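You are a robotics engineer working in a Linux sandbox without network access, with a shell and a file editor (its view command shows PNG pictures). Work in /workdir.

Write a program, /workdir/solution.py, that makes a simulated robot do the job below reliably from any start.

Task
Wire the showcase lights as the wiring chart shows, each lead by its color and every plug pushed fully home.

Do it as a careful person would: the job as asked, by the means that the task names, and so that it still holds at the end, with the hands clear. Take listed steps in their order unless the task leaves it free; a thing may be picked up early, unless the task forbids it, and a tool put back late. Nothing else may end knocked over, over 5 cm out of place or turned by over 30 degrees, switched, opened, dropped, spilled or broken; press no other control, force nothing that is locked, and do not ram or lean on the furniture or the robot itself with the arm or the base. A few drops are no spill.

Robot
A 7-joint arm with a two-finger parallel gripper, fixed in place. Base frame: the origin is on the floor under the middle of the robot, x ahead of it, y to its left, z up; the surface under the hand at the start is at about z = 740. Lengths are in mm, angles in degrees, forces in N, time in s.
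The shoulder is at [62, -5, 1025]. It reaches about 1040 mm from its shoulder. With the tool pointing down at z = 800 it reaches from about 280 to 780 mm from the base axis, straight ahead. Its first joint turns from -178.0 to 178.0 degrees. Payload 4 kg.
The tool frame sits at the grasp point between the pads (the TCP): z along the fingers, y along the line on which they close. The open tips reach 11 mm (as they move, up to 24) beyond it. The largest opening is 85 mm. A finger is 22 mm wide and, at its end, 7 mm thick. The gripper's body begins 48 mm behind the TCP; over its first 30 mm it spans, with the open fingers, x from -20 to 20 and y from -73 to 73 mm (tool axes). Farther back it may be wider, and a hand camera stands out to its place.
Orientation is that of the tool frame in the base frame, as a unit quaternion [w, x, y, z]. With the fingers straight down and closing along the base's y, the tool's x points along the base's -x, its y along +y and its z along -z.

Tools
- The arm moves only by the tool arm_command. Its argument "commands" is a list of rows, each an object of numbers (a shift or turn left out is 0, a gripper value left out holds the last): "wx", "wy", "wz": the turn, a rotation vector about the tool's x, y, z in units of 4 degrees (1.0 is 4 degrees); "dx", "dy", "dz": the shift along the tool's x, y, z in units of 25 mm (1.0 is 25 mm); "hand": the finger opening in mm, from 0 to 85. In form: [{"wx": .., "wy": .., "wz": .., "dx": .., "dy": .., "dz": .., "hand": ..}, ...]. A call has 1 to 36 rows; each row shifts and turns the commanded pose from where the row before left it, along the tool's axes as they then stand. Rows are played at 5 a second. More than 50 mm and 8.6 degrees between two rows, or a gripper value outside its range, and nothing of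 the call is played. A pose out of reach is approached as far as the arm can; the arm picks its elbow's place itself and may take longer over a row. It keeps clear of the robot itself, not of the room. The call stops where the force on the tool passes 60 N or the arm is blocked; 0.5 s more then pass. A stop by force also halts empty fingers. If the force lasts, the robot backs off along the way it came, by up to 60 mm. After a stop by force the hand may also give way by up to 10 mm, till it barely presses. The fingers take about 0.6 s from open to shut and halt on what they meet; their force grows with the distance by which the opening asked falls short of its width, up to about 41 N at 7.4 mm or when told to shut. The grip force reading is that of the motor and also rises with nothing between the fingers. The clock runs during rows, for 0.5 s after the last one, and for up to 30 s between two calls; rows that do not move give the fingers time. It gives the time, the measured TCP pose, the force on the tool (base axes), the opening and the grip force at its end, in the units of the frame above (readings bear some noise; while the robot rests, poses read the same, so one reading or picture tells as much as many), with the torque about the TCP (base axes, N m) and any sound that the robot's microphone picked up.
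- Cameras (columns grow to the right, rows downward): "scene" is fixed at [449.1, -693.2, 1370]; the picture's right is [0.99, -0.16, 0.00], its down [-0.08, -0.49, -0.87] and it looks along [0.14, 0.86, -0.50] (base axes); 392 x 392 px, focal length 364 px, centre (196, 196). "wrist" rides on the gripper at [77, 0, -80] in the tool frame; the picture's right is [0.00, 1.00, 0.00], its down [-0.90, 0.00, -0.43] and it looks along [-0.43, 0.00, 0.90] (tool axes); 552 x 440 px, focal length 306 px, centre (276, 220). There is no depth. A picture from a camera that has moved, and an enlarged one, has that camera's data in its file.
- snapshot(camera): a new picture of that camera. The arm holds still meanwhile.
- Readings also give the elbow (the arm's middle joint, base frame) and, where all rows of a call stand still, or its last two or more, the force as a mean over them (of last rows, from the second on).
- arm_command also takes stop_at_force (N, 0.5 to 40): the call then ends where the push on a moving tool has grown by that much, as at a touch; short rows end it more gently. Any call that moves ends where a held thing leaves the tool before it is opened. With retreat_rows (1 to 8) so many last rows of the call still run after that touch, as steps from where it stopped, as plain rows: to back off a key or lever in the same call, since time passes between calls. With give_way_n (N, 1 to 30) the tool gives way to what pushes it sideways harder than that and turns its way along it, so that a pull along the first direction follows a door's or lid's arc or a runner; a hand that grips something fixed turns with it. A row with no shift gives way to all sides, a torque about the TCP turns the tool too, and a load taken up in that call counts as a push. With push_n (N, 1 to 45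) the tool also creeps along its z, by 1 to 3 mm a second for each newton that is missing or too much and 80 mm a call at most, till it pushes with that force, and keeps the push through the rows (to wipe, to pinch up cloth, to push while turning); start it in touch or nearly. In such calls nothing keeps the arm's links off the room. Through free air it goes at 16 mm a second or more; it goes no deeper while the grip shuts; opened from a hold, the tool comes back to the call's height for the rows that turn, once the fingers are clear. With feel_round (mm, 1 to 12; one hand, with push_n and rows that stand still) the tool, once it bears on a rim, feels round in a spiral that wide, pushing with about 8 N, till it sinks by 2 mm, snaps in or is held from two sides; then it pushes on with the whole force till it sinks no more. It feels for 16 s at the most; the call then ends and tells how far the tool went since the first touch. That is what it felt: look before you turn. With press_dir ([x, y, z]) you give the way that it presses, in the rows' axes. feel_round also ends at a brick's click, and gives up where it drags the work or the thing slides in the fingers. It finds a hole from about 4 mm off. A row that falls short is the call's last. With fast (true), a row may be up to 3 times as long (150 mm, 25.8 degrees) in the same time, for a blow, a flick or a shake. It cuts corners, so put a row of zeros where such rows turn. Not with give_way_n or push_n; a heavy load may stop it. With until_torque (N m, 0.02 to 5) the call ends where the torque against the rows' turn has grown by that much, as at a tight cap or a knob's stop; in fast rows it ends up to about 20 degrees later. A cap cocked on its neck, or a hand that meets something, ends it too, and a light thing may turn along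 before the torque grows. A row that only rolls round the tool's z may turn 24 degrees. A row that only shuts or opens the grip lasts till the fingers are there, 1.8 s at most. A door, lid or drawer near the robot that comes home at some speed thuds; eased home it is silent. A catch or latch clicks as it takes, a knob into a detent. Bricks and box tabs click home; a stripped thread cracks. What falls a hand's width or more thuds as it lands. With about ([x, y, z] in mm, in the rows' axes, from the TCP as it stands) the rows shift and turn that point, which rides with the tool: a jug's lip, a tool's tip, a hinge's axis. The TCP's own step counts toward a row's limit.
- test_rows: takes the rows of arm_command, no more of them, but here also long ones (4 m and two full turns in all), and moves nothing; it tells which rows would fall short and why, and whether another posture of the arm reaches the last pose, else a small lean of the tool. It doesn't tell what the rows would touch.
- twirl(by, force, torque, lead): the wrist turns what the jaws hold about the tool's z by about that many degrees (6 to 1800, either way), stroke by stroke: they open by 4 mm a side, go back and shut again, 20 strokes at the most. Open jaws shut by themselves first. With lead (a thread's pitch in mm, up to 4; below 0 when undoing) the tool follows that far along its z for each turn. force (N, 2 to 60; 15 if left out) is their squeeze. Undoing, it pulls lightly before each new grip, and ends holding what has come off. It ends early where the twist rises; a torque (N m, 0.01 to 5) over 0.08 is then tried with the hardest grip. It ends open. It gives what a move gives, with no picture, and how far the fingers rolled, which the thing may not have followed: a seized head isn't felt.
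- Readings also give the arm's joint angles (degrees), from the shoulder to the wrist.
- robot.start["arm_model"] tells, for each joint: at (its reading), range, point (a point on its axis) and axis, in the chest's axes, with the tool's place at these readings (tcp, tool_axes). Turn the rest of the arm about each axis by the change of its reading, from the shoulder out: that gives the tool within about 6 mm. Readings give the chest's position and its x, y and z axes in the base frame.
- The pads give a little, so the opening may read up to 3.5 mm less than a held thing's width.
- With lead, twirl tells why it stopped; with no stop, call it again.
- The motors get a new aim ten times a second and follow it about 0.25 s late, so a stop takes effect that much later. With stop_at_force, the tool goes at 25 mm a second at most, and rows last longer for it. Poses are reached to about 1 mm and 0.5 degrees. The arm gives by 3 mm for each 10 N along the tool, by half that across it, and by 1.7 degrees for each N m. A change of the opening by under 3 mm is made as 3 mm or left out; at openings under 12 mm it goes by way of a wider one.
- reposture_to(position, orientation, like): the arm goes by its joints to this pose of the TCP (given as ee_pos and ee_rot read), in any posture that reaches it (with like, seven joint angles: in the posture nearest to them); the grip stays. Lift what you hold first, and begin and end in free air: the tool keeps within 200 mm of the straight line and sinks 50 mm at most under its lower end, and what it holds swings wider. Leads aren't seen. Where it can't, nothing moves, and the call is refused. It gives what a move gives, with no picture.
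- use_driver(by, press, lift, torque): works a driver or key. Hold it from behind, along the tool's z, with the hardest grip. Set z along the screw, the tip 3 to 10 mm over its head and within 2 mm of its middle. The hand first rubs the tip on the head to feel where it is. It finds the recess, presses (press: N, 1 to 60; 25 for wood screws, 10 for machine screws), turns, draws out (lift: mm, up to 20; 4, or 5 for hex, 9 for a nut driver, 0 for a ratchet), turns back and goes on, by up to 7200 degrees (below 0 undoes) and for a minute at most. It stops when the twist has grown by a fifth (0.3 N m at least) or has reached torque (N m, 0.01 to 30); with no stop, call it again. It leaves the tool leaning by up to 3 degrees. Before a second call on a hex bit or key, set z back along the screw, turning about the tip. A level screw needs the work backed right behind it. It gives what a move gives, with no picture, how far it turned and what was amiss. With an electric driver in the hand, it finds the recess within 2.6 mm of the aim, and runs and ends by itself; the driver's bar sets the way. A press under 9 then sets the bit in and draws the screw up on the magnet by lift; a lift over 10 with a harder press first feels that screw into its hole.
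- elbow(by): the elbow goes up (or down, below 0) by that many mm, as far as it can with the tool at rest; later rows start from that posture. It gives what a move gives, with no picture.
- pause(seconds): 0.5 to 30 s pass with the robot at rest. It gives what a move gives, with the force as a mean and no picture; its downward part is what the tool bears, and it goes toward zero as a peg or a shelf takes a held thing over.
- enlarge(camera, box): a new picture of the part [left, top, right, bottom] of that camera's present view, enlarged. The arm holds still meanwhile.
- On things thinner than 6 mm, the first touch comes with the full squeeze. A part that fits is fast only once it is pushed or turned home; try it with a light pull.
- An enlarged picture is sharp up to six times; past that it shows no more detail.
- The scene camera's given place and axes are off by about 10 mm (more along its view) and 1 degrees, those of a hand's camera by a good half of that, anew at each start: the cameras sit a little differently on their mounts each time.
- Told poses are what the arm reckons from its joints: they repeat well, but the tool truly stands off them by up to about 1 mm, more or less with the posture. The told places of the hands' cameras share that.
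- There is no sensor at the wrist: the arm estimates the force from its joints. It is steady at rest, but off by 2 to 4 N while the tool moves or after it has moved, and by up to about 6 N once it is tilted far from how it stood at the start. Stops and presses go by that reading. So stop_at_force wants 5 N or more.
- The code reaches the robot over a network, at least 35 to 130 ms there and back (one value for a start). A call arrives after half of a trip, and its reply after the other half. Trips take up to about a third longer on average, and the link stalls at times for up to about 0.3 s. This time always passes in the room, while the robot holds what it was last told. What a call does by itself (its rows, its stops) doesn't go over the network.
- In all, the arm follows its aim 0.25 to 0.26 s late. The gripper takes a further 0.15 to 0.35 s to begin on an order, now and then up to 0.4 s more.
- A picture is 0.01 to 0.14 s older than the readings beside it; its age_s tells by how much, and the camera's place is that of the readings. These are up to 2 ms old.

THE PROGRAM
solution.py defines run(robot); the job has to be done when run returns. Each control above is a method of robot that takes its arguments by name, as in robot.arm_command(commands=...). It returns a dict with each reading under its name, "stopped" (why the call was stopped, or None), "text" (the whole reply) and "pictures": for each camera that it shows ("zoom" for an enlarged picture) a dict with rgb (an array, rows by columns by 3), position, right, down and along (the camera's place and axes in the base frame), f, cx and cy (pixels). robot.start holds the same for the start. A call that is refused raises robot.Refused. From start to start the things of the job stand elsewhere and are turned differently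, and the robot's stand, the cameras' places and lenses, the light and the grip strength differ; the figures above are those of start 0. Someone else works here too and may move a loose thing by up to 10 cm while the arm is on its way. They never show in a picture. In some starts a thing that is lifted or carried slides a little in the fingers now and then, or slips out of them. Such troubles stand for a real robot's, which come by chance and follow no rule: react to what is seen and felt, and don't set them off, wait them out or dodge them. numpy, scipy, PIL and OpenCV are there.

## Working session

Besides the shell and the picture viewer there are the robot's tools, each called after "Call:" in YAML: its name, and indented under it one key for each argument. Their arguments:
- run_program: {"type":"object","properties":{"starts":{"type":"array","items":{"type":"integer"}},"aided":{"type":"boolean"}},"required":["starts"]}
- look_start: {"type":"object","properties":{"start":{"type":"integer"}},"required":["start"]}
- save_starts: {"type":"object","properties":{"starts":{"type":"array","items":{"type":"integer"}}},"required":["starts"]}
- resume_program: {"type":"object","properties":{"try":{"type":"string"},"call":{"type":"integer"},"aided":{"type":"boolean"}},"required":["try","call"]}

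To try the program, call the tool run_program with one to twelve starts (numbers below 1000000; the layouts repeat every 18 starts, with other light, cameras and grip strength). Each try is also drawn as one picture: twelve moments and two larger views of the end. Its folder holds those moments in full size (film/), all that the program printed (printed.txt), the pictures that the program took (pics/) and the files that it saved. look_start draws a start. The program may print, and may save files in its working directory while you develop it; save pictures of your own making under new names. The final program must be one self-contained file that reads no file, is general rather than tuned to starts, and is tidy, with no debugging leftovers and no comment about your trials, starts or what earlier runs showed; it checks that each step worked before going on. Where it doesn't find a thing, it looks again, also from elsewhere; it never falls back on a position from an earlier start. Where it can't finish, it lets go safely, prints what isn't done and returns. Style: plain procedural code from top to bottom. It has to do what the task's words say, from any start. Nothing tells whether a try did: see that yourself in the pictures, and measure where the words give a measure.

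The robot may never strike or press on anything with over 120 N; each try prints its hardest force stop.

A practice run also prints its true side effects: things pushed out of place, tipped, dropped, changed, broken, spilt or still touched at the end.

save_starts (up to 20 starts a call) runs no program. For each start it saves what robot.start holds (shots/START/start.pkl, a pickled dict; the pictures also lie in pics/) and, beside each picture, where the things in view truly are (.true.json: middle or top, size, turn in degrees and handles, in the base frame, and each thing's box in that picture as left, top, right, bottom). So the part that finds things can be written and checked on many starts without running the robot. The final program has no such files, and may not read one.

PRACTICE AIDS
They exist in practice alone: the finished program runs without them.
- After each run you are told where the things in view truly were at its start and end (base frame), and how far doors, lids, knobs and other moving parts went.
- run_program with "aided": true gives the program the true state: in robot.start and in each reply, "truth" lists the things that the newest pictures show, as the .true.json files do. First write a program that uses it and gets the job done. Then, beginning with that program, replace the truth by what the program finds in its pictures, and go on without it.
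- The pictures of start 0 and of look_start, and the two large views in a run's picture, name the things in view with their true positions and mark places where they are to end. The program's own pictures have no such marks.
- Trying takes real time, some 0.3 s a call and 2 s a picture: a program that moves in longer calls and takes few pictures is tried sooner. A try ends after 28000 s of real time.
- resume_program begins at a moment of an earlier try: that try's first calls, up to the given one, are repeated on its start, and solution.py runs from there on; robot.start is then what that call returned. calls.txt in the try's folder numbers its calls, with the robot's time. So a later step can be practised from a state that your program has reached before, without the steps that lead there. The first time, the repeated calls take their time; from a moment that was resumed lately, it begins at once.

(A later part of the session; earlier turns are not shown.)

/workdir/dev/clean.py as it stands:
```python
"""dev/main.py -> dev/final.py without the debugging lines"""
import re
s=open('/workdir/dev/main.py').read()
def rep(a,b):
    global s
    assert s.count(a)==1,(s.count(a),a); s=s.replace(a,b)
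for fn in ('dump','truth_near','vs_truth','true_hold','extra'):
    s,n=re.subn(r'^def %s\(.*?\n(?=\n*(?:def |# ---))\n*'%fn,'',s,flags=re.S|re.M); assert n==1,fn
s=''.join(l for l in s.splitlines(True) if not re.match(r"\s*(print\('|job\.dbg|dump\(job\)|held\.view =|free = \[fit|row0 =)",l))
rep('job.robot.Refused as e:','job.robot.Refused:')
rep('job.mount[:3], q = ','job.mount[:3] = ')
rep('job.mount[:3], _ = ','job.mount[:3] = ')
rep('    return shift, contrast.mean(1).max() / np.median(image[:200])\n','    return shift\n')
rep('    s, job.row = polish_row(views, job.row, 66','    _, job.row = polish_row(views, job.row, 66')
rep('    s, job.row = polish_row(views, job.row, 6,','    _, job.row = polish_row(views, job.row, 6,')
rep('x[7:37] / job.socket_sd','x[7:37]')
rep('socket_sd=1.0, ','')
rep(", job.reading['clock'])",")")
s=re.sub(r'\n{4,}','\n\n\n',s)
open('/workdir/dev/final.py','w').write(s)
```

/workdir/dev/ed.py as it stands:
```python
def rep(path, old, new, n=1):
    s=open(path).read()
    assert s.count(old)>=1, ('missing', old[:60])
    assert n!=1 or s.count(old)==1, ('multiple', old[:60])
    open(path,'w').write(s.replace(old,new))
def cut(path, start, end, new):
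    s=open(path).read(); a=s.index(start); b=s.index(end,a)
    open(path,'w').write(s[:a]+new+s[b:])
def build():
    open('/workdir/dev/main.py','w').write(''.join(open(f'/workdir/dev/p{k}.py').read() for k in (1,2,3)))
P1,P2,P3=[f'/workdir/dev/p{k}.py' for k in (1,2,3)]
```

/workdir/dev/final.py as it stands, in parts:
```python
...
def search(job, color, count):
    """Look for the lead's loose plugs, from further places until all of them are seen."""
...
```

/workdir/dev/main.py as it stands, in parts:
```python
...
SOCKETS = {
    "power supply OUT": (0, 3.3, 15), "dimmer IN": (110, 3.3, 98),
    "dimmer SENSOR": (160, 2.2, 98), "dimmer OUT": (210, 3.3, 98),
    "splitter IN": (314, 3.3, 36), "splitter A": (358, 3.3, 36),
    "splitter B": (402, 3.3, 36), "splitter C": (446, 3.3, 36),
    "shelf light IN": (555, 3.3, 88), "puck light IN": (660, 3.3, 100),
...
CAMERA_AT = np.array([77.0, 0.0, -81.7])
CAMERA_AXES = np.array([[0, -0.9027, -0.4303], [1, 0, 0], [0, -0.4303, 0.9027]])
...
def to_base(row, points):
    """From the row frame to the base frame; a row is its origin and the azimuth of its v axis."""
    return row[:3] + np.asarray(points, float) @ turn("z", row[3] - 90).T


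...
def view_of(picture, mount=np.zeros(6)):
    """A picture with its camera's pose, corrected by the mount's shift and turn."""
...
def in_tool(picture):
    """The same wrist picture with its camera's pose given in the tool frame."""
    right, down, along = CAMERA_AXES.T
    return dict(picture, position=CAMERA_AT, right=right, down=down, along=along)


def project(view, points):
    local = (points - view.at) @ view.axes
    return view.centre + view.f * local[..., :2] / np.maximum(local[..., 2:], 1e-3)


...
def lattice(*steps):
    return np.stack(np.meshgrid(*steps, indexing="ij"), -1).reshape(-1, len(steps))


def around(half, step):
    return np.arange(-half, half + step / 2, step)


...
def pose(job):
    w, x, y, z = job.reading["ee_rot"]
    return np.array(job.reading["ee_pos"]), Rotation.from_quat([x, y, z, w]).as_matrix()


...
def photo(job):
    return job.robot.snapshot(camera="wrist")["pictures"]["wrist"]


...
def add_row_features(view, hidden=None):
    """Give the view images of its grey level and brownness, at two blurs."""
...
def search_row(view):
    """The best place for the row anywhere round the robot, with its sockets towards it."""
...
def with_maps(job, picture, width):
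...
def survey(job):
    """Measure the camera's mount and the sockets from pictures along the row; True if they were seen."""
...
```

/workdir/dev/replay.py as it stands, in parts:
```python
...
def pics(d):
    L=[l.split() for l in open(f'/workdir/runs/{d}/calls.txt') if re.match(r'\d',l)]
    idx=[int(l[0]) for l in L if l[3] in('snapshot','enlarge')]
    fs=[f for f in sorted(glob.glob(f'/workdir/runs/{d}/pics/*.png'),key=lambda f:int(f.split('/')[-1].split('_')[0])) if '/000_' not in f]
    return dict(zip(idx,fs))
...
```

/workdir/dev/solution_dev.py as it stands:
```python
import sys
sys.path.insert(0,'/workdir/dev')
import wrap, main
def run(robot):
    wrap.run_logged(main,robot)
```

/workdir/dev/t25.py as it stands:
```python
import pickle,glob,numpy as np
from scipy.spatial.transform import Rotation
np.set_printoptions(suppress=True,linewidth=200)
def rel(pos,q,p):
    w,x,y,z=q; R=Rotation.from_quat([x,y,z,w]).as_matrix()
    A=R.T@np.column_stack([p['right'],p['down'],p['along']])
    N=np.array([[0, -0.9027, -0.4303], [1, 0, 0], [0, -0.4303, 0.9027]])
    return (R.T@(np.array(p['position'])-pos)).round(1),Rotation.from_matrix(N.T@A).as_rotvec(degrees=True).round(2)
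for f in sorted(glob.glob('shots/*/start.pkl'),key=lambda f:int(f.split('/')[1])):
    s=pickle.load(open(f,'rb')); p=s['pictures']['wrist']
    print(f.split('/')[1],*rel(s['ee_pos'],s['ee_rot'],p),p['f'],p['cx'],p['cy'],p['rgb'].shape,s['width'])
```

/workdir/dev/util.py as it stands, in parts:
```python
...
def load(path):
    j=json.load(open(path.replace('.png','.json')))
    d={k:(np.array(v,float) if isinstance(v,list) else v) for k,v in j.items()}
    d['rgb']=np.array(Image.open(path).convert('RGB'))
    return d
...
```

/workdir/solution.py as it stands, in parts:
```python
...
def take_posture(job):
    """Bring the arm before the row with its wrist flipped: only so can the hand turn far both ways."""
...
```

```bash
cd /workdir; python3 - <<'E'
import glob,re,numpy as np
np.set_printoptions(suppress=True,linewidth=200)
D={}
for f in glob.glob('runs/0[12-3]*/log.txt'):
    m=re.search(r'\] fit \[.*?\] \[(.*?)\]',open(f).read())
    if m: D[int(re.search(r'start(\d+)',f).group(1))]=[float(x) for x in m.group(1).split()]
V=np.array(list(D.values())); print(len(V)); 
N=np.array([[0, -0.9027, -0.4303], [1, 0, 0], [0, -0.4303, 0.9027]])
V[:,:3]+=N.T@[0,0,-1.7]
for k in range(6): print(np.sort(V[:,k]).round(1))
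E
```

```text
70
[-8.8 -6.7 -6.2 -5.7 -5.2 -4.8 -4.7 -4.1 -4.  -3.9 -3.7 -3.5 -3.1 -2.8 -2.8 -2.6 -2.6 -2.4 -2.2 -2.2 -2.1 -2.  -1.6 -1.5 -1.4 -1.3 -1.2 -1.1 -0.9 -0.7 -0.4 -0.3 -0.2  0.   0.1  0.2  0.3  0.5  0.5
  0.8  0.8  0.8  0.9  1.   1.1  1.2  1.2  1.3  1.3  1.4  1.4  1.5  1.6  2.   2.1  2.3  2.4  2.5  2.7  3.2  3.8  3.8  3.9  4.2  4.3  4.6  4.8  7.1  7.9  9.2]
[-8.5 -6.8 -5.6 -5.5 -4.3 -3.9 -3.6 -3.6 -3.3 -2.8 -2.8 -2.8 -2.7 -2.4 -2.2 -1.9 -1.8 -1.8 -1.7 -1.5 -1.4 -1.3 -1.2 -1.  -0.9 -0.8 -0.8 -0.7 -0.7 -0.6 -0.5 -0.4 -0.3 -0.3  0.1  0.2  0.3  0.4  1.1
  1.1  1.2  1.2  1.4  1.7  2.2  2.2  2.3  2.3  2.4  2.5  2.6  2.6  2.7  2.8  2.8  2.9  2.9  3.1  3.4  3.7  3.7  4.1  4.6  5.1  5.6  5.8  5.9  6.2  6.5  7.2]
[-11.2  -9.7  -9.5  -9.1  -9.1  -8.6  -8.   -7.5  -7.3  -7.2  -6.7  -6.7  -6.5  -6.3  -6.1  -6.   -5.4  -5.2  -4.8  -4.1  -2.5  -2.2  -1.8  -1.5  -1.2  -1.   -0.9  -0.6  -0.5  -0.   -0.    0.2   0.5
   0.5   0.5   0.6   0.6   0.6   0.9   1.1   1.4   1.6   1.8   1.9   2.1   2.3   2.3   2.3   2.5   2.9   3.2   3.3   3.3   3.4   3.7   3.8   3.9   4.2   4.6   4.7   5.3   5.3   5.7   6.5   6.7   8.5
   8.8   9.3  10.6  12.8]
[-1.2 -0.9 -0.8 -0.8 -0.7 -0.6 -0.5 -0.5 -0.5 -0.4 -0.4 -0.4 -0.4 -0.3 -0.3 -0.2 -0.2 -0.2 -0.2 -0.2 -0.2 -0.2 -0.2 -0.2 -0.2 -0.2 -0.2 -0.1 -0.1 -0.1 -0.1 -0.1 -0.1 -0.1 -0.1 -0.1 -0.1 -0.  -0.
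 -0.   0.   0.   0.   0.   0.1  0.1  0.1  0.2  0.2  0.2  0.2  0.2  0.2  0.2  0.2  0.3  0.3  0.3  0.4  0.4  0.4  0.4  0.4  0.6  0.6  0.7  0.7  0.7  0.8  0.8]
[-0.8 -0.4 -0.4 -0.4 -0.4 -0.4 -0.4 -0.4 -0.3 -0.3 -0.2 -0.2 -0.2 -0.2 -0.2 -0.2 -0.2 -0.2 -0.1 -0.1 -0.1 -0.1 -0.1 -0.1 -0.1 -0.1 -0.  -0.  -0.  -0.  -0.   0.   0.   0.   0.   0.   0.   0.   0.1
  0.1  0.1  0.1  0.1  0.1  0.1  0.2  0.2  0.2  0.2  0.2  0.2  0.2  0.3  0.3  0.3  0.4  0.4  0.4  0.4  0.5  0.5  0.5  0.5  0.5  0.5  0.5  0.6  0.7  0.8  0.8]
[-0.8 -0.7 -0.6 -0.6 -0.5 -0.5 -0.4 -0.4 -0.4 -0.4 -0.3 -0.3 -0.3 -0.3 -0.3 -0.3 -0.3 -0.2 -0.2 -0.2 -0.2 -0.2 -0.2 -0.2 -0.2 -0.2 -0.1 -0.1 -0.1 -0.1 -0.1 -0.1 -0.  -0.  -0.  -0.  -0.   0.   0.
  0.   0.1  0.1  0.1  0.1  0.2  0.2  0.2  0.2  0.2  0.2  0.3  0.3  0.3  0.3  0.3  0.3  0.4  0.4  0.4  0.4  0.4  0.4  0.5  0.5  0.5  0.5  0.6  0.6  0.7  0.8]
```

Call:
save_starts:
  starts: [5000,5001,5002,5003,5004,5005,5006,5007,5008,5009,5010,5011,5012,5013,5014,5015,5016,5017,5018,5019]

```text
shots/5000: start.pkl, pics/000_scene.true.json, pics/000_wrist.true.json
shots/5001: start.pkl, pics/000_scene.true.json, pics/000_wrist.true.json
shots/5002: start.pkl, pics/000_scene.true.json, pics/000_wrist.true.json
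shots/5003: start.pkl, pics/000_scene.true.json, pics/000_wrist.true.json
shots/5004: start.pkl, pics/000_scene.true.json, pics/000_wrist.true.json
shots/5005: start.pkl, pics/000_scene.true.json, pics/000_wrist.true.json
shots/5006: start.pkl, pics/000_scene.true.json, pics/000_wrist.true.json
shots/5007: start.pkl, pics/000_scene.true.json, pics/000_wrist.true.json
shots/5008: start.pkl, pics/000_scene.true.json, pics/000_wrist.true.json
shots/5009: start.pkl, pics/000_scene.true.json, pics/000_wrist.true.json
shots/5010: start.pkl, pics/000_scene.true.json, pics/000_wrist.true.json
shots/5011: start.pkl, pics/000_scene.true.json, pics/000_wrist.true.json
shots/5012: start.pkl, pics/000_scene.true.json, pics/000_wrist.true.json
shots/5013: start.pkl, pics/000_scene.true.json, pics/000_wrist.true.json
shots/5014: start.pkl, pics/000_scene.true.json, pics/000_wrist.true.json
shots/5015: start.pkl, pics/000_scene.true.json, pics/000_wrist.true.json
shots/5016: start.pkl, pics/000_scene.true.json, pics/000_wrist.true.json
shots/5017: start.pkl, pics/000_scene.true.json, pics/000_wrist.true.json
shots/5018: start.pkl, pics/000_scene.true.json, pics/000_wrist.true.json
shots/5019: start.pkl, pics/000_scene.true.json, pics/000_wrist.true.json
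```

```bash
cd /workdir/dev; grep -n "in_tool\|photo(\|CAMERA_AT\|CAMERA_AXES\|enlarge" p1.py p2.py p3.py; sed -n '/^def fit_mount_shift/,/^def behind/p' p1.py p2.py; sed -n '/^def look(/,/^def plug_stencil/p' p1.py p2.py
```

```text
p1.py:51:CAMERA_AT = np.array([77.0, 0.0, -81.7])
p1.py:52:CAMERA_AXES = np.array([[0, -0.9027, -0.4303], [1, 0, 0], [0, -0.4303, 0.9027]])
p1.py:85:def in_tool(picture):
p1.py:87:    right, down, along = CAMERA_AXES.T
p1.py:88:    return dict(picture, position=CAMERA_AT, right=right, down=down, along=along)
p1.py:157:def photo(job):
p1.py:257:    view = view_of(in_tool(pictures[0]), np.r_[0, 0, 0, mount[3:]])
p1.py:263:        moved = points - (shifts @ CAMERA_AXES.T)[:, None]
p1.py:273:    view = view_of(in_tool(picture), mount)
p2.py:27:    """A wrist view, whole or enlarged, with its color maps; what the gripper hides is NaN."""
p2.py:28:    picture = photo(job) if box is None else job.robot.enlarge(camera="wrist", box=box)["pictures"]["zoom"]
p2.py:205:        pictures.append(photo(job))
p2.py:220:    job.wrist_view = view_of(in_tool(pictures[0]), job.mount)
p2.py:238:        picture = photo(job)
p3.py:143:    """An enlarged view of the plug between the fingers, in the tool frame."""
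p3.py:146:    return SimpleNamespace(**vars(view_of(in_tool(view.picture), job.mount)), maps=view.maps)
def fit_mount_shift(pictures, width, mount):
    """Shift of the camera that lays the pads' known outline on the fingers in the pictures."""
    brightest = np.max([grey(p["rgb"]) for p in pictures], axis=0)
    view = view_of(in_tool(pictures[0]), np.r_[0, 0, 0, mount[3:]])
    image = np.minimum(brightest, 0.85 * np.median(brightest[:200]))
    points, normals = finger_outline(width)
    shift = np.zeros(3)
    for half, step, gap, blur in ((15, 1.0, 1.6, 1.5), (2, 0.25, 0.8, 0.8), (0.4, 0.08, 0.6, 0.6)):
        shifts = shift + lattice(*[around(half, step)] * 3)
        moved = points - (shifts @ CAMERA_AXES.T)[:, None]
        smooth = cv2.GaussianBlur(image, (0, 0), blur)
        contrast = sample(smooth, project(view, moved + gap * normals), 0) \
            - sample(smooth, project(view, moved - gap * normals), 0)
        shift = shifts[contrast.mean(1).argmax()]
    return shift, contrast.mean(1).max() / np.median(image[:200])


def behind_fingers(picture, mount, width, margin=1.0):
def look(job, box=None):
    """A wrist view, whole or enlarged, with its color maps; what the gripper hides is NaN."""
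    picture = photo(job) if box is None else job.robot.enlarge(camera="wrist", box=box)["pictures"]["zoom"]
    return with_maps(job, picture, job.reading["width"])


def with_maps(job, picture, width):
    view = view_of(picture, job.mount)
    view.picture = picture
    hidden = behind_fingers(picture, job.mount, width)
    if picture["f"] < 400:
        spots = to_base(job.row, lattice(np.arange(-150, 800, 8), np.arange(-280, -30, 8), [BENCH_W]))
        shown = sample(np.where(hidden[..., None], np.nan, view.rgb).astype(np.float32), project(view, spots)[None])[0]
        shown = shown[np.isfinite(shown[:, 0])]
        if len(shown) > 150:
            job.bench_rgb = np.median(shown, axis=0)
    view.maps = {color: np.where(hidden, np.nan, m).astype(np.float32)
                 for color, m in color_maps(view.rgb, job.bench_rgb).items()}
    return view


def plug_stencil(heading):
```

```bash
cd /workdir; python3 dev/t25.py | grep '^50'
```

```text
5000 [ 76.8  -0.5 -81.5] [ 0.08 -0.05  0.07] 305.8 276.0 220.0 (440, 552, 3) 85.1
5001 [ 77.6  -0.2 -81.6] [-0.    0.05  0.  ] 305.8 276.0 220.0 (440, 552, 3) 85.2
5002 [ 77.5  -0.6 -81.4] [ 0.02 -0.05 -0.04] 305.8 276.0 220.0 (440, 552, 3) 85.2
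5003 [ 76.6  -0.5 -82. ] [0.03 0.04 0.06] 305.8 276.0 220.0 (440, 552, 3) 85.3
5004 [ 77.3  -0.8 -81.8] [ 0.01  0.01 -0.04] 305.8 276.0 220.0 (440, 552, 3) 85.1
5005 [ 77.9   0.1 -82. ] [ 0.01 -0.09  0.04] 305.8 276.0 220.0 (440, 552, 3) 85.1
5006 [ 77.1   0.9 -81.4] [-0.18 -0.04  0.01] 305.8 276.0 220.0 (440, 552, 3) 85.1
5007 [ 77.5  -0.5 -81.9] [ 0.    0.04 -0.05] 305.8 276.0 220.0 (440, 552, 3) 85.3
5008 [ 77.6   0.2 -81.8] [0.1  0.1  0.01] 305.8 276.0 220.0 (440, 552, 3) 85.2
5009 [ 76.3   0.2 -81.6] [ 0.02 -0.02  0.19] 305.8 276.0 220.0 (440, 552, 3) 85.2
5010 [ 77.5   0.5 -81.6] [-0.08  0.06  0.07] 305.8 276.0 220.0 (440, 552, 3) 85.2
5011 [ 78.    0.3 -81.6] [-0.03  0.07 -0.01] 305.8 276.0 220.0 (440, 552, 3) 85.1
5012 [ 75.8   0.3 -82.1] [ 0.01  0.01 -0.03] 305.8 276.0 220.0 (440, 552, 3) 85.3
5013 [ 76.6   0.4 -81.6] [ 0.11 -0.04  0.11] 305.8 276.0 220.0 (440, 552, 3) 85.2
5014 [ 76.3   0.3 -81.2] [0.   0.07 0.03] 305.8 276.0 220.0 (440, 552, 3) 85.3
5015 [ 77.   -0.4 -81.3] [-0.06  0.04 -0.04] 305.8 276.0 220.0 (440, 552, 3) 85.2
5016 [ 76.2   0.2 -81.1] [-0.08  0.02 -0.01] 305.8 276.0 220.0 (440, 552, 3) 85.3
5017 [ 76.7   0.8 -81.6] [-0.07 -0.    0.04] 305.8 276.0 220.0 (440, 552, 3) 85.2
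5018 [ 78.    0.1 -81.8] [-0.05 -0.01  0.08] 305.8 276.0 220.0 (440, 552, 3) 85.3
5019 [ 77.2  -0.6 -81.1] [0.03 0.01 0.07] 305.8 276.0 220.0 (440, 552, 3) 85.2
```

```bash
cd /workdir/dev; cp main.py main_v031.py; python3 - <<'E'
from ed import *
rep(P1,'CAMERA_AT = np.array([77.0, 0.0, -81.7])','CAMERA_AT = np.array([77.0, 0.0, -80.0])')
cut(P1,'def in_tool(picture):','def project(','''def on_tool(picture, position=np.zeros(3), axes=np.eye(3)):
    """A wrist picture with its camera placed by this pose of the tool; without one, in the tool frame."""
    right, down, along = (axes @ CAMERA_AXES).T
    return dict(picture, position=position + axes @ CAMERA_AT, right=right, down=down, along=along)


''')
cut(P1,'def photo(job):','# ----','''def photo(job, box=None):
    """A wrist picture, whole or enlarged."""
    if box is None:
        picture = job.robot.snapshot(camera="wrist")["pictures"]["wrist"]
    else:
        picture = job.robot.enlarge(camera="wrist", box=box)["pictures"]["zoom"]
    return on_tool(picture, *pose(job))


''')
for P in (P1,P2,P3):
    s=open(P).read().replace('in_tool(','on_tool('); open(P,'w').write(s)
rep(P1,'shifts = shift + lattice(*[around(half, step)] * 3)','shifts = shift + lattice(*[around(half, step)] * 3) * [1, 1, 1.5]')
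rep(P2,'''    picture = photo(job) if box is None else job.robot.enlarge(camera="wrist", box=box)["pictures"]["zoom"]
    return with_maps(job, picture, job.reading["width"])''','''    return with_maps(job, photo(job, box), job.reading["width"])''')
build()
E
cat > t28.py <<'E'
"""survey replay on dev runs, with the ee-based camera pose"""
import sys,glob,re,pickle,os,importlib; sys.path.insert(0,'/workdir/dev')
from util import *
from replay import pics
import main as m, main_v031 as o
from types import SimpleNamespace
from multiprocessing import Pool
np.set_printoptions(suppress=True,linewidth=200)
o.print=lambda *a,**k:None; o.dump=lambda job:None
def one(d):
    C=pickle.load(open(f'/workdir/runs/{d}/calls.pkl','rb')); P=pics(d); out=[]
    ks=list(P)[:8]
    for mod in (o,m):
        job=SimpleNamespace(reading={'width':85.0,'clock':0},socket_sd=1.0,plugged={},depths={},last_seen={},tried=[],shoulder=np.array([62.,-5,1025]),mount=np.zeros(6))
        job.sockets={n:np.array([s[0],0.,0]) for n,s in mod.SOCKETS.items()}
        _,job.row=mod.search_row(mod.add_row_features(mod.view_of(load(f'/workdir/runs/{d}/pics/000_scene.png'))))
        it=iter(ks)
        def snap(camera):
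            k=next(it); job.reading=C[k-2][2]; return {'pictures':{'wrist':load(P[k])}}
        job.robot=SimpleNamespace(snapshot=snap)
        mod.move=lambda *a,**k:True; ok=mod.survey(job)
        out.append(np.r_[mod.to_base(job.row,list(job.sockets.values())).mean(0),job.row[3],mod.CAMERA_AT+mod.CAMERA_AXES@job.mount[:3],job.mount[3:],job.dbg if np.ndim(job.dbg)==0 else np.ravel(job.dbg)[0]])
    return d,out
if __name__=='__main__':
    D=[os.path.basename(os.path.dirname(f)) for p in sys.argv[1:] for f in sorted(glob.glob(f'/workdir/runs/{p}*/calls.pkl'))]
    with Pool(4) as p: R=p.map(one,D)
    for d,(a,b) in R: print(d,b.round(2),(b-a).round(2))
    X=np.array([b-a for d,(a,b) in R]); print(X.mean(0).round(2),X.std(0).round(2))
    print('z old',np.mean([a[2] for d,(a,b) in R]).round(2),np.std([a[2] for d,(a,b) in R]).round(2),'new',np.mean([b[2] for d,(a,b) in R]).round(2),np.std([b[2] for d,(a,b) in R]).round(2))
E
grep -n "job.dbg" main.py | cut -c1-200; nproc; time python3 t28.py 021 027 030
```

```text
350:    job.dbg = (len(sightings), int(good.sum()), float(np.sqrt(np.mean(fit.fun[:2 * len(sightings)].reshape(-1, 2)[good] ** 2)) * .25), fit.x[37:].std())
568:    print('fit', job.row.round(2), job.mount.round(2), list(counts.values()), np.round(job.dbg, 2), job.reading['clock'])
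2
021_start36 [688.83 148.68 771.77  44.96  83.9    8.25 -84.6    0.08  -0.29   0.03  29.  ] [-1.06 -0.64  0.11 -0.05 -0.09  0.33  0.14  0.02 -0.13  0.06  0.  ]
021_start37 [652.22 184.08 772.44  44.99  71.99   2.92 -74.91  -0.09  -0.1    0.2   32.  ] [ 0.13 -0.15 -0.21 -0.11 -0.07  0.34 -0.08  0.04 -0.12  0.04  0.  ]
021_start38 [652.79 254.16 771.98  44.96  77.43  -1.17 -78.97   0.44   0.21   0.54  36.  ] [ 0.45 -0.45 -0.06 -0.08 -0.11  0.25 -0.2   0.14 -0.15 -0.08  0.  ]
021_start39 [581.75 254.59 771.59  45.03  82.39   2.08 -71.75   0.12  -0.24  -0.48  34.  ] [-1.05 -0.57  0.45 -0.04 -0.09  0.   -0.24  0.13 -0.   -0.    0.  ]
021_start40 [652.32 183.38 772.09  44.98  76.39   2.58 -78.91   0.6   -0.11  -0.61  32.  ] [-1.29 -0.54  0.04 -0.01 -0.25  0.08 -0.28  0.2  -0.01  0.03  0.  ]
021_start41 [ 541.51 -281.4   772.19   -0.01   75.8    -1.42  -74.76    0.83    0.05    0.63   33.  ] [-1.    0.8   0.24 -0.02  0.    0.16 -0.05  0.05 -0.02  0.12  0.  ]
021_start45 [381.53 541.17 772.31  89.93  72.71  -1.17 -70.41   0.84   0.15  -0.3   30.  ] [ 0.63 -1.46 -0.27 -0.04 -0.19  0.   -0.23  0.16 -0.01 -0.01  0.  ]
021_start46 [687.87 219.09 772.32  45.    82.9   -2.25 -84.25  -0.11   0.23   0.41  32.  ] [ 0.12 -0.34 -0.18 -0.02 -0.06  0.17 -0.13  0.07 -0.09 -0.02  0.  ]
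021_start48 [687.97 218.69 772.3   44.92  72.79  -2.25 -72.32   0.23   0.76  -0.2   30.  ] [-1.29 -0.55 -0.33 -0.05 -0.07  0.   -0.09  0.08 -0.01  0.   -1.  ]
021_start50 [652.5  183.43 772.27  44.98  78.09   4.5  -75.89  -0.38   0.29   0.37  32.  ] [-0.9   0.35  0.14 -0.05 -0.1   0.17 -0.02  0.05 -0.08  0.01  0.  ]
027_start1011 [579.86 255.96 773.95  45.41  70.99  -3.83 -84.24  -0.71  -0.11  -0.36  21.  ] [-0.88 -0.24  0.28  0.01 -0.15  0.   -0.12  0.09 -0.01  0.02  0.  ]
027_start1012 [653.16 184.43 771.58  45.05  73.75   2.09 -84.04  -0.08  -0.17  -0.2   30.  ] [-0.77  0.16 -0.16 -0.02 -0.07  0.09 -0.08  0.05 -0.04  0.1   0.  ]
027_start1013 [ 540.72 -280.62  771.84    0.1    74.26    1.17  -76.19   -0.31    0.35    0.41   35.  ] [ 0.04 -0.59  0.53 -0.    0.21 -0.25  0.09 -0.13  0.11 -0.08  1.  ]
027_start1014 [652.23 254.87 772.38  44.99  83.44   1.67 -79.56  -0.28   0.45   0.28  39.  ] [ 0.   -0.06  0.24 -0.06  0.32  0.17  0.24 -0.18 -0.06 -0.02  0.  ]
027_start1016 [687.9  148.3  772.76  44.94  77.49  -1.25 -79.07   0.34   0.18   0.2   37.  ] [-0.96 -1.09  0.56 -0.05 -0.01  0.08 -0.01 -0.03 -0.03  0.1   0.  ]
027_start1017 [381.99 540.85 772.58  89.9   79.36   3.42 -78.17  -0.04   0.34  -0.26  35.  ] [ 0.55 -0.   -0.34 -0.07  0.17  0.25  0.18 -0.11 -0.11 -0.    0.  ]
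027_start1018 [688.07 219.67 771.87  45.    74.04  -6.58 -71.86  -0.04  -0.06  -0.17  31.  ] [ 0.45 -0.16  0.21 -0.05 -0.13  0.09  0.03  0.02 -0.03 -0.03  0.  ]
027_start212 [654.6  183.64 773.19  44.79  71.74  -2.83 -82.51   0.45  -0.11  -0.34  25.  ] [ 0.06 -0.65  0.07 -0.03 -0.03  0.    0.02  0.01  0.02  0.06  0.  ]
030_start2000 [652.78 254.53 772.26  45.01  74.62   1.17 -77.53   0.11  -0.01  -0.03  32.  ] [ 0.04 -0.73  0.35  0.01  0.    0.09 -0.04 -0.   -0.04 -0.    0.  ]
030_start2001 [582.26 254.87 772.28  44.99  77.14  -5.08 -87.28   0.8   -0.01   0.07  36.  ] [-0.58  0.14  0.22 -0.05  0.03  0.09  0.1  -0.05 -0.05  0.01  0.  ]
030_start2002 [652.83 184.16 771.71  45.02  76.71   3.75 -85.41   0.06   0.03  -0.49  31.  ] [-0.87 -0.01  0.26 -0.02  0.19  0.    0.12 -0.09  0.01  0.04  0.  ]
030_start2005 [723.5  183.15 772.8   44.89  72.78  -3.67 -77.72  -0.19  -0.31  -0.06  28.  ] [-0.1  -0.68  0.05  0.01  0.03 -0.17  0.1  -0.02  0.1   0.02  0.  ]
030_start2007 [381.15 541.29 771.87  90.03  72.81  -0.16 -77.43   0.73  -0.44  -0.68  31.  ] [ 0.88 -0.4   0.29 -0.07 -0.06  0.   -0.13  0.06 -0.03 -0.09  0.  ]
030_start2010 [688.68 218.55 772.71  44.82  76.05  -0.17 -86.14   0.24   0.14  -0.01  33.  ] [-0.8   0.08 -0.04 -0.04 -0.13  0.5   0.01  0.03 -0.18  0.05  0.  ]
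030_start2011 [651.15 253.87 772.11  45.04  82.75   4.25 -87.78  -0.09  -0.18  -0.36  34.  ] [-1.14 -0.85  0.16 -0.04 -0.11  0.08 -0.01  0.01 -0.1  -0.09  0.  ]
030_start2018 [653.12 254.95 772.96  44.95  77.33  -6.25 -79.14   0.31   0.29  -0.01  32.  ] [-0.07  0.09 -0.05 -0.05 -0.09  0.   -0.05  0.04  0.05  0.11  0.  ]
[-0.36 -0.33  0.1  -0.04 -0.03  0.1  -0.03  0.02 -0.04  0.01  0.  ] [0.66 0.47 0.25 0.03 0.13 0.15 0.13 0.09 0.07 0.06 0.28]
z old 772.21 0.6 new 772.31 0.52
real	4m18.836s
user	7m17.625s
sys	0m38.269s
```

```bash
cd /workdir; cat dev/pic.py; python3 dev/pic.py 027_start1011:13 027_start1012:13; grep -E " (fit|coarse|dev) " runs/027_start1011/log.txt runs/027_start212/log.txt runs/027_start1012/log.txt | cut -c1-260
```

```text
"""pic.py run:call ...  -> the picture taken at or after my call number"""
import sys,glob,pickle; sys.path.insert(0,'/workdir/dev')
from util import *
def pic_at(d,call):
    calls=pickle.load(open(f'/workdir/runs/{d}/calls.pkl','rb'))
    idx=[i for i,c in enumerate(calls,1) if c[0] in('snapshot','enlarge')]
    fs=[f for f in sorted(glob.glob(f'/workdir/runs/{d}/pics/*.png'),key=lambda f:int(f.split('/')[-1].split('_')[0])) if '/000_' not in f]
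    k=next(k for k,i in enumerate(idx) if i>=call)
    w=[c[2]['width'] for c in calls[:idx[k]] if 'width' in c[2]]
    p=load(fs[k]); p['w']=w[-1] if w else 85; p['call']=idx[k]
    return p
if __name__=='__main__':
    ims=[]
    for a in sys.argv[1:]:
        d,cs=a.split(':')
        for c in cs.split(','):
            p=pic_at(d,int(c)); im=np.ascontiguousarray(p['rgb'][:360 if p['f']<400 else 440]); cv2.putText(im,f"{d} {p['call']}",(5,15),0,.5,(255,255,255),1); ims.append(im)
    sheet(ims,3,'/workdir/view/a.png')
runs/027_start1011/log.txt:[21] coarse [334.4 449.5 772.3  45. ] [346.5 479.6 772.3  45. ] 0.47 [-3.83  7.75 -0.08  0.    0.    0.  ] 0.5
runs/027_start1011/log.txt:[21] fit [351.82 481.96 773.67  45.4 ] [-3.83  6.33  0.33 -0.8  -0.11 -0.38] [2, 3, 2, 0, 3, 3, 3, 2, 2, 1] [21.   21.    0.04  0.14] 53.0
runs/027_start1011/log.txt:[21] dev [0.9 0.3 0.3] dist 762.0
runs/027_start212/log.txt:[21] coarse [437.2 405.9 772.3  44. ] [430.  416.8 772.3  44.3] 0.49 [-2.83  4.17  1.75  0.    0.    0.  ] 0.39
runs/027_start212/log.txt:[21] fit [427.96 412.36 773.12  44.81] [-2.83  5.08  1.5   0.44 -0.13 -0.4 ] [1, 2, 2, 2, 3, 4, 4, 2, 3, 2] [25.   25.    0.04  0.12] 54.0
runs/027_start212/log.txt:[21] dev [0.8 0.2 0.4] dist 835.0
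runs/027_start1012/log.txt:[21] coarse [441.7 432.2 772.3  45. ] [423.8 410.2 772.3  45. ] 0.51 [ 1.92  4.16 -0.75  0.    0.    0.  ] 0.4
runs/027_start1012/log.txt:[21] fit [426.33 411.35 771.74  45.07] [ 2.    3.84 -0.67 -0.13 -0.13 -0.3 ] [1, 4, 5, 4, 3, 3, 2, 3, 3, 2] [30.   30.    0.04  0.15] 54.1
runs/027_start1012/log.txt:[21] dev [0.2 0.2 0.2] dist 836.0
```

View /workdir/view/a.png

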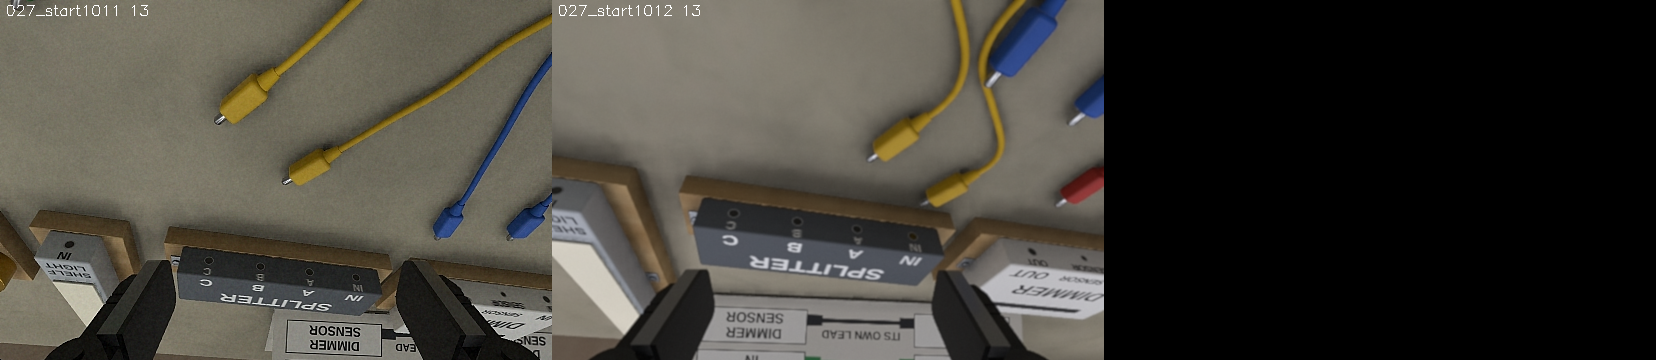

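```bash
cd /workdir; python3 - <<'E'
import glob,re,numpy as np
np.set_printoptions(suppress=True,linewidth=200)
D={}
for f in sorted(glob.glob('runs/01[2-9]*/log.txt')+glob.glob('runs/0[23]*/log.txt')):
    s=open(f).read()
    c=re.search(r'\] coarse \[(.*?)\]',s); m=re.search(r'\] fit \[(.*?)\] \[.*?\] \[.*?\] \[(.*?)\]',s)
    if m and c:
        a=np.array(c.group(1).split(),float); b=np.array(m.group(1).split(),float); n=float(m.group(2).split()[0])
        def mid(r): t=np.radians(r[3]-90); return r[:2]+330*np.array([np.cos(t),np.sin(t)])
        t=np.radians(b[3]); d=mid(b)-mid(a)
        D[int(re.search(r'start(\d+)',f).group(1))]=[d@[np.sin(t),-np.cos(t)],d@[np.cos(t),np.sin(t)],n,b[2]-772.2,(b[3]+22.5)%45-22.5]
for k,v in sorted(D.items(),key=lambda kv:kv[1][1]): print(k,np.round(v,2))
E
```

```text
1016 [ -4.03 -39.78  37.     0.    -0.01]
2001 [  5.37 -31.83  36.    -0.15   0.04]
18 [-21.54 -27.06  38.    -0.37   0.01]
25 [-10.59 -26.6   32.     0.78   0.01]
215 [  7.76 -25.23  34.    -0.17   0.04]
1012 [  3.84 -25.21  30.    -0.46   0.07]
38 [ 25.39 -22.14  36.    -0.16   0.04]
42 [ 23.94 -19.97  39.     0.33   0.03]
35 [ -7.34 -18.48  36.     0.2   -0.01]
2010 [ 12.43 -18.    33.     0.55  -0.14]
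1014 [ 10.95 -13.89  39.    -0.06   0.05]
2000 [ -4.94 -12.7   32.    -0.29   0.01]
37 [-10.64 -12.59  32.     0.3    0.12]
198 [  1.54 -11.17  32.    -0.48  -0.08]
1017 [ -0.05 -11.14  35.     0.72  -0.03]
1013 [-18.29  -9.96  34.    -0.88   0.11]
33 [ 8.62 -9.74 32.    0.26 -0.05]
2011 [-4.5  -9.42 34.   -0.25  0.08]
29 [ 7.16 -8.02 36.    0.01  0.06]
2018 [-4.28 -7.28 32.    0.81  0.  ]
17 [15.58 -5.08 30.   -0.4  -0.01]
43 [23.26 -4.47 32.    0.78 -0.02]
13 [ 8.26 -3.69 30.   -0.39  0.07]
46 [17.34 -2.92 32.    0.29  0.03]
2002 [-12.36  -2.85  31.    -0.76   0.04]
9 [-28.44  -1.09  33.    -0.09   0.05]
51 [ 1.41 -1.08 31.   -0.14  0.04]
8 [29.49 -0.95 34.    0.1  -0.02]
44 [ 3.66  0.36 33.    0.1   0.09]
15 [ 3.73  1.38 33.    0.51  0.1 ]
208 [10.76  1.38 32.   -0.62  0.03]
50 [-17.44   1.82  32.    -0.07   0.04]
41 [48.7   2.51 33.   -0.25  0.02]
45 [-4.6   2.61 30.    0.38 -0.03]
212 [-11.06   2.66  25.     0.92  -0.19]
1018 [-28.2    3.74  31.    -0.54   0.05]
200 [22.56  3.89 32.    0.34 -0.02]
14 [-9.4   4.14 24.   -1.48  0.09]
207 [39.96  4.76 32.    0.67  0.02]
2005 [-10.71   4.93  28.     0.54  -0.13]
31 [-5.77  5.17 28.    0.1  -0.04]
49 [ 7.7   5.52 31.    0.01 -0.06]
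1015 [-3.01  6.44 30.   -0.01  0.02]
36 [ 9.61  6.99 29.   -0.55  0.01]
201 [ 1.89  7.42 32.   -0.11 -0.26]
199 [-30.22   8.58  34.    -0.56   0.04]
40 [-1.85  8.82 32.   -0.15 -0.01]
16 [ 6.75  9.58 32.   -0.99 -0.06]
3 [ 9.29  9.94 26.   -0.95 -0.1 ]
24 [-17.88  10.06  33.     0.11   0.02]
203 [ 7.38 10.98 31.    0.36 -0.03]
214 [22.78 11.09 34.   -0.48  0.01]
48 [-11.99  11.58  31.     0.43  -0.03]
47 [10.4  11.71 30.    0.01  0.03]
12 [-31.58  12.28  34.     0.43   0.01]
2007 [-25.16  13.4   31.    -0.62   0.1 ]
7 [12.14 15.98 33.   -0.38 -0.02]
39 [19.02 16.29 34.   -1.06  0.06]
1006 [11.79 16.92 29.    0.39 -0.05]
26 [ 4.1  18.01 32.   -0.26 -0.03]
10 [-10.9   18.29  27.     0.18   0.02]
202 [15.51 19.45 24.   -0.04  0.03]
11 [ 9.58 20.47 30.   -0.42 -0.14]
210 [ 5.05 21.93 32.   -0.23  0.11]
1011 [-10.38  37.65  21.     1.47   0.4 ]
```

```bash
cd /workdir/dev; sed -n '/^def survey/,/^# -----/p' p2.py
```

```text
def survey(job):
    """Measure the camera's mount and the sockets from pictures along the row; True if they were seen."""
    pictures = []
    for point, heading, pitch in (([330, -190, 200], 0, 15), ([560, -130, 130], 0, 20), ([600, -95, 90], -15, 25),
                                  ([400, -95, 90], 12, 25), ([300, -95, 90], -15, 20), ([150, -95, 90], 12, 20),
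                                  ([30, -85, 90], 0, 15), ([90, -150, 160], 0, 10)):
        move(job, over_row(job, point, heading, pitch), hand=85)
        pictures.append(photo(job))
    width = job.reading["width"]
    job.mount[:3], q = fit_mount_shift(pictures, width, job.mount)
    hidden = behind_fingers(pictures[0], job.mount, width, margin=3)
    views = [add_row_features(view_of(picture, job.mount), hidden) for picture in pictures]
    row0 = job.row
    s, job.row = polish_row(views, job.row, 66, 6, 4, 1)
    s, job.row = polish_row(views, job.row, 6, 2, 1, 0.33)
    print('coarse', row0.round(1), job.row.round(1), round(s, 2), job.mount.round(2), round(q, 2))
    for window in (9, 4, 3):
        counts = fit_sockets(job, pictures, window)
        job.mount[:3], _ = fit_mount_shift(pictures, width, job.mount)
    with_maps(job, pictures[0], width)
    print('fit', job.row.round(2), job.mount.round(2), list(counts.values()), np.round(job.dbg, 2), job.reading['clock'])
    print('dev', abs(np.array(list(job.sockets.values())) - [[s[0], 0, 0] for s in SOCKETS.values()]).max(0).round(1), 'dist', np.linalg.norm((to_base(job.row, list(job.sockets.values())) - job.shoulder)[:, :2], axis=1).round()[-1])
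    job.wrist_view = view_of(on_tool(pictures[0]), job.mount)
    dump(job)
    return sum(counts.values()) >= 15 and sum(count > 0 for count in counts.values()) >= 8


def find_sockets(job):
    """Find the row in the scene picture, else by looking round with the hand, and survey it."""
    view = add_row_features(view_of(job.robot.start["pictures"]["scene"]))
    for azimuth in (0, -35, 0, 35, 70, 35, 0):
        job.mount = np.zeros(6)
        job.sockets = {name: np.array([socket[0], 0.0, 0.0]) for name, socket in SOCKETS.items()}
        score, job.row = search_row(view)
        print('row', round(score, 2), job.row)
        if score > 0.5:
            take_posture(job)
            if survey(job):
                return True
        move(job, (job.shoulder + turn("z", azimuth) @ [450, 0, 60], tool_axes(azimuth, 35)), hand=85)
        picture = photo(job)
        view = add_row_features(view_of(picture), behind_fingers(picture, np.zeros(6), 85, margin=12))
    return False


def dump(job):
    import pickle
    pickle.dump({k: v for k, v in vars(job).items() if k not in ('robot', 'reading')}, open('job.pkl', 'wb'))


def truth_near(job, color, at):
    ts = [t for t in (job.robot.truth or []) if t['name'] == color + ' plug']
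    if not ts:
        return None
    t = min(ts, key=lambda t: np.linalg.norm(np.array(t['centre']) - at))
    return t


def vs_truth(job, color, at, axes):
    t = truth_near(job, color, at)
    if t is None:
        return 'no truth'
    mid = at + axes[:, 0] * (PIN[color] - 10) / 2
    return 'err', ((mid - t['centre']) @ axes).round(1).tolist(), round((np.degrees(np.arctan2(axes[1, 0], axes[0, 0])) - t['yaw'] - 90 + 180) % 360 - 180), 'tilt', t['tilt'], 'z', t['centre'][2]
```

```bash
cd /workdir/dev; python3 - <<'E'
from ed import *
rep(P2,'''def survey(job):
    """Measure the camera's mount and the sockets from pictures along the row; True if they were seen."""
    pictures = []
''','''def survey(job, pictures):
    """Add pictures along the row and measure the camera's mount and the sockets in them; True if they were seen."""
''')
rep(P2,'''            take_posture(job)
            if survey(job):
                return True
''','''            take_posture(job)
            # The first pass tells where to aim the second.
            pictures = []
            if survey(job, pictures) and survey(job, pictures):
                return True
''')
build()
E
cd ..; cp dev/solution_dev.py solution.py; cat dev/clean.py | grep -n "row0\|s, job"
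```

```text
9:s=''.join(l for l in s.splitlines(True) if not re.match(r"\s*(print\('|job\.dbg|dump\(job\)|held\.view =|free = \[fit|row0 =)",l))
14:rep('    s, job.row = polish_row(views, job.row, 66','    _, job.row = polish_row(views, job.row, 66')
15:rep('    s, job.row = polish_row(views, job.row, 6,','    _, job.row = polish_row(views, job.row, 6,')
```

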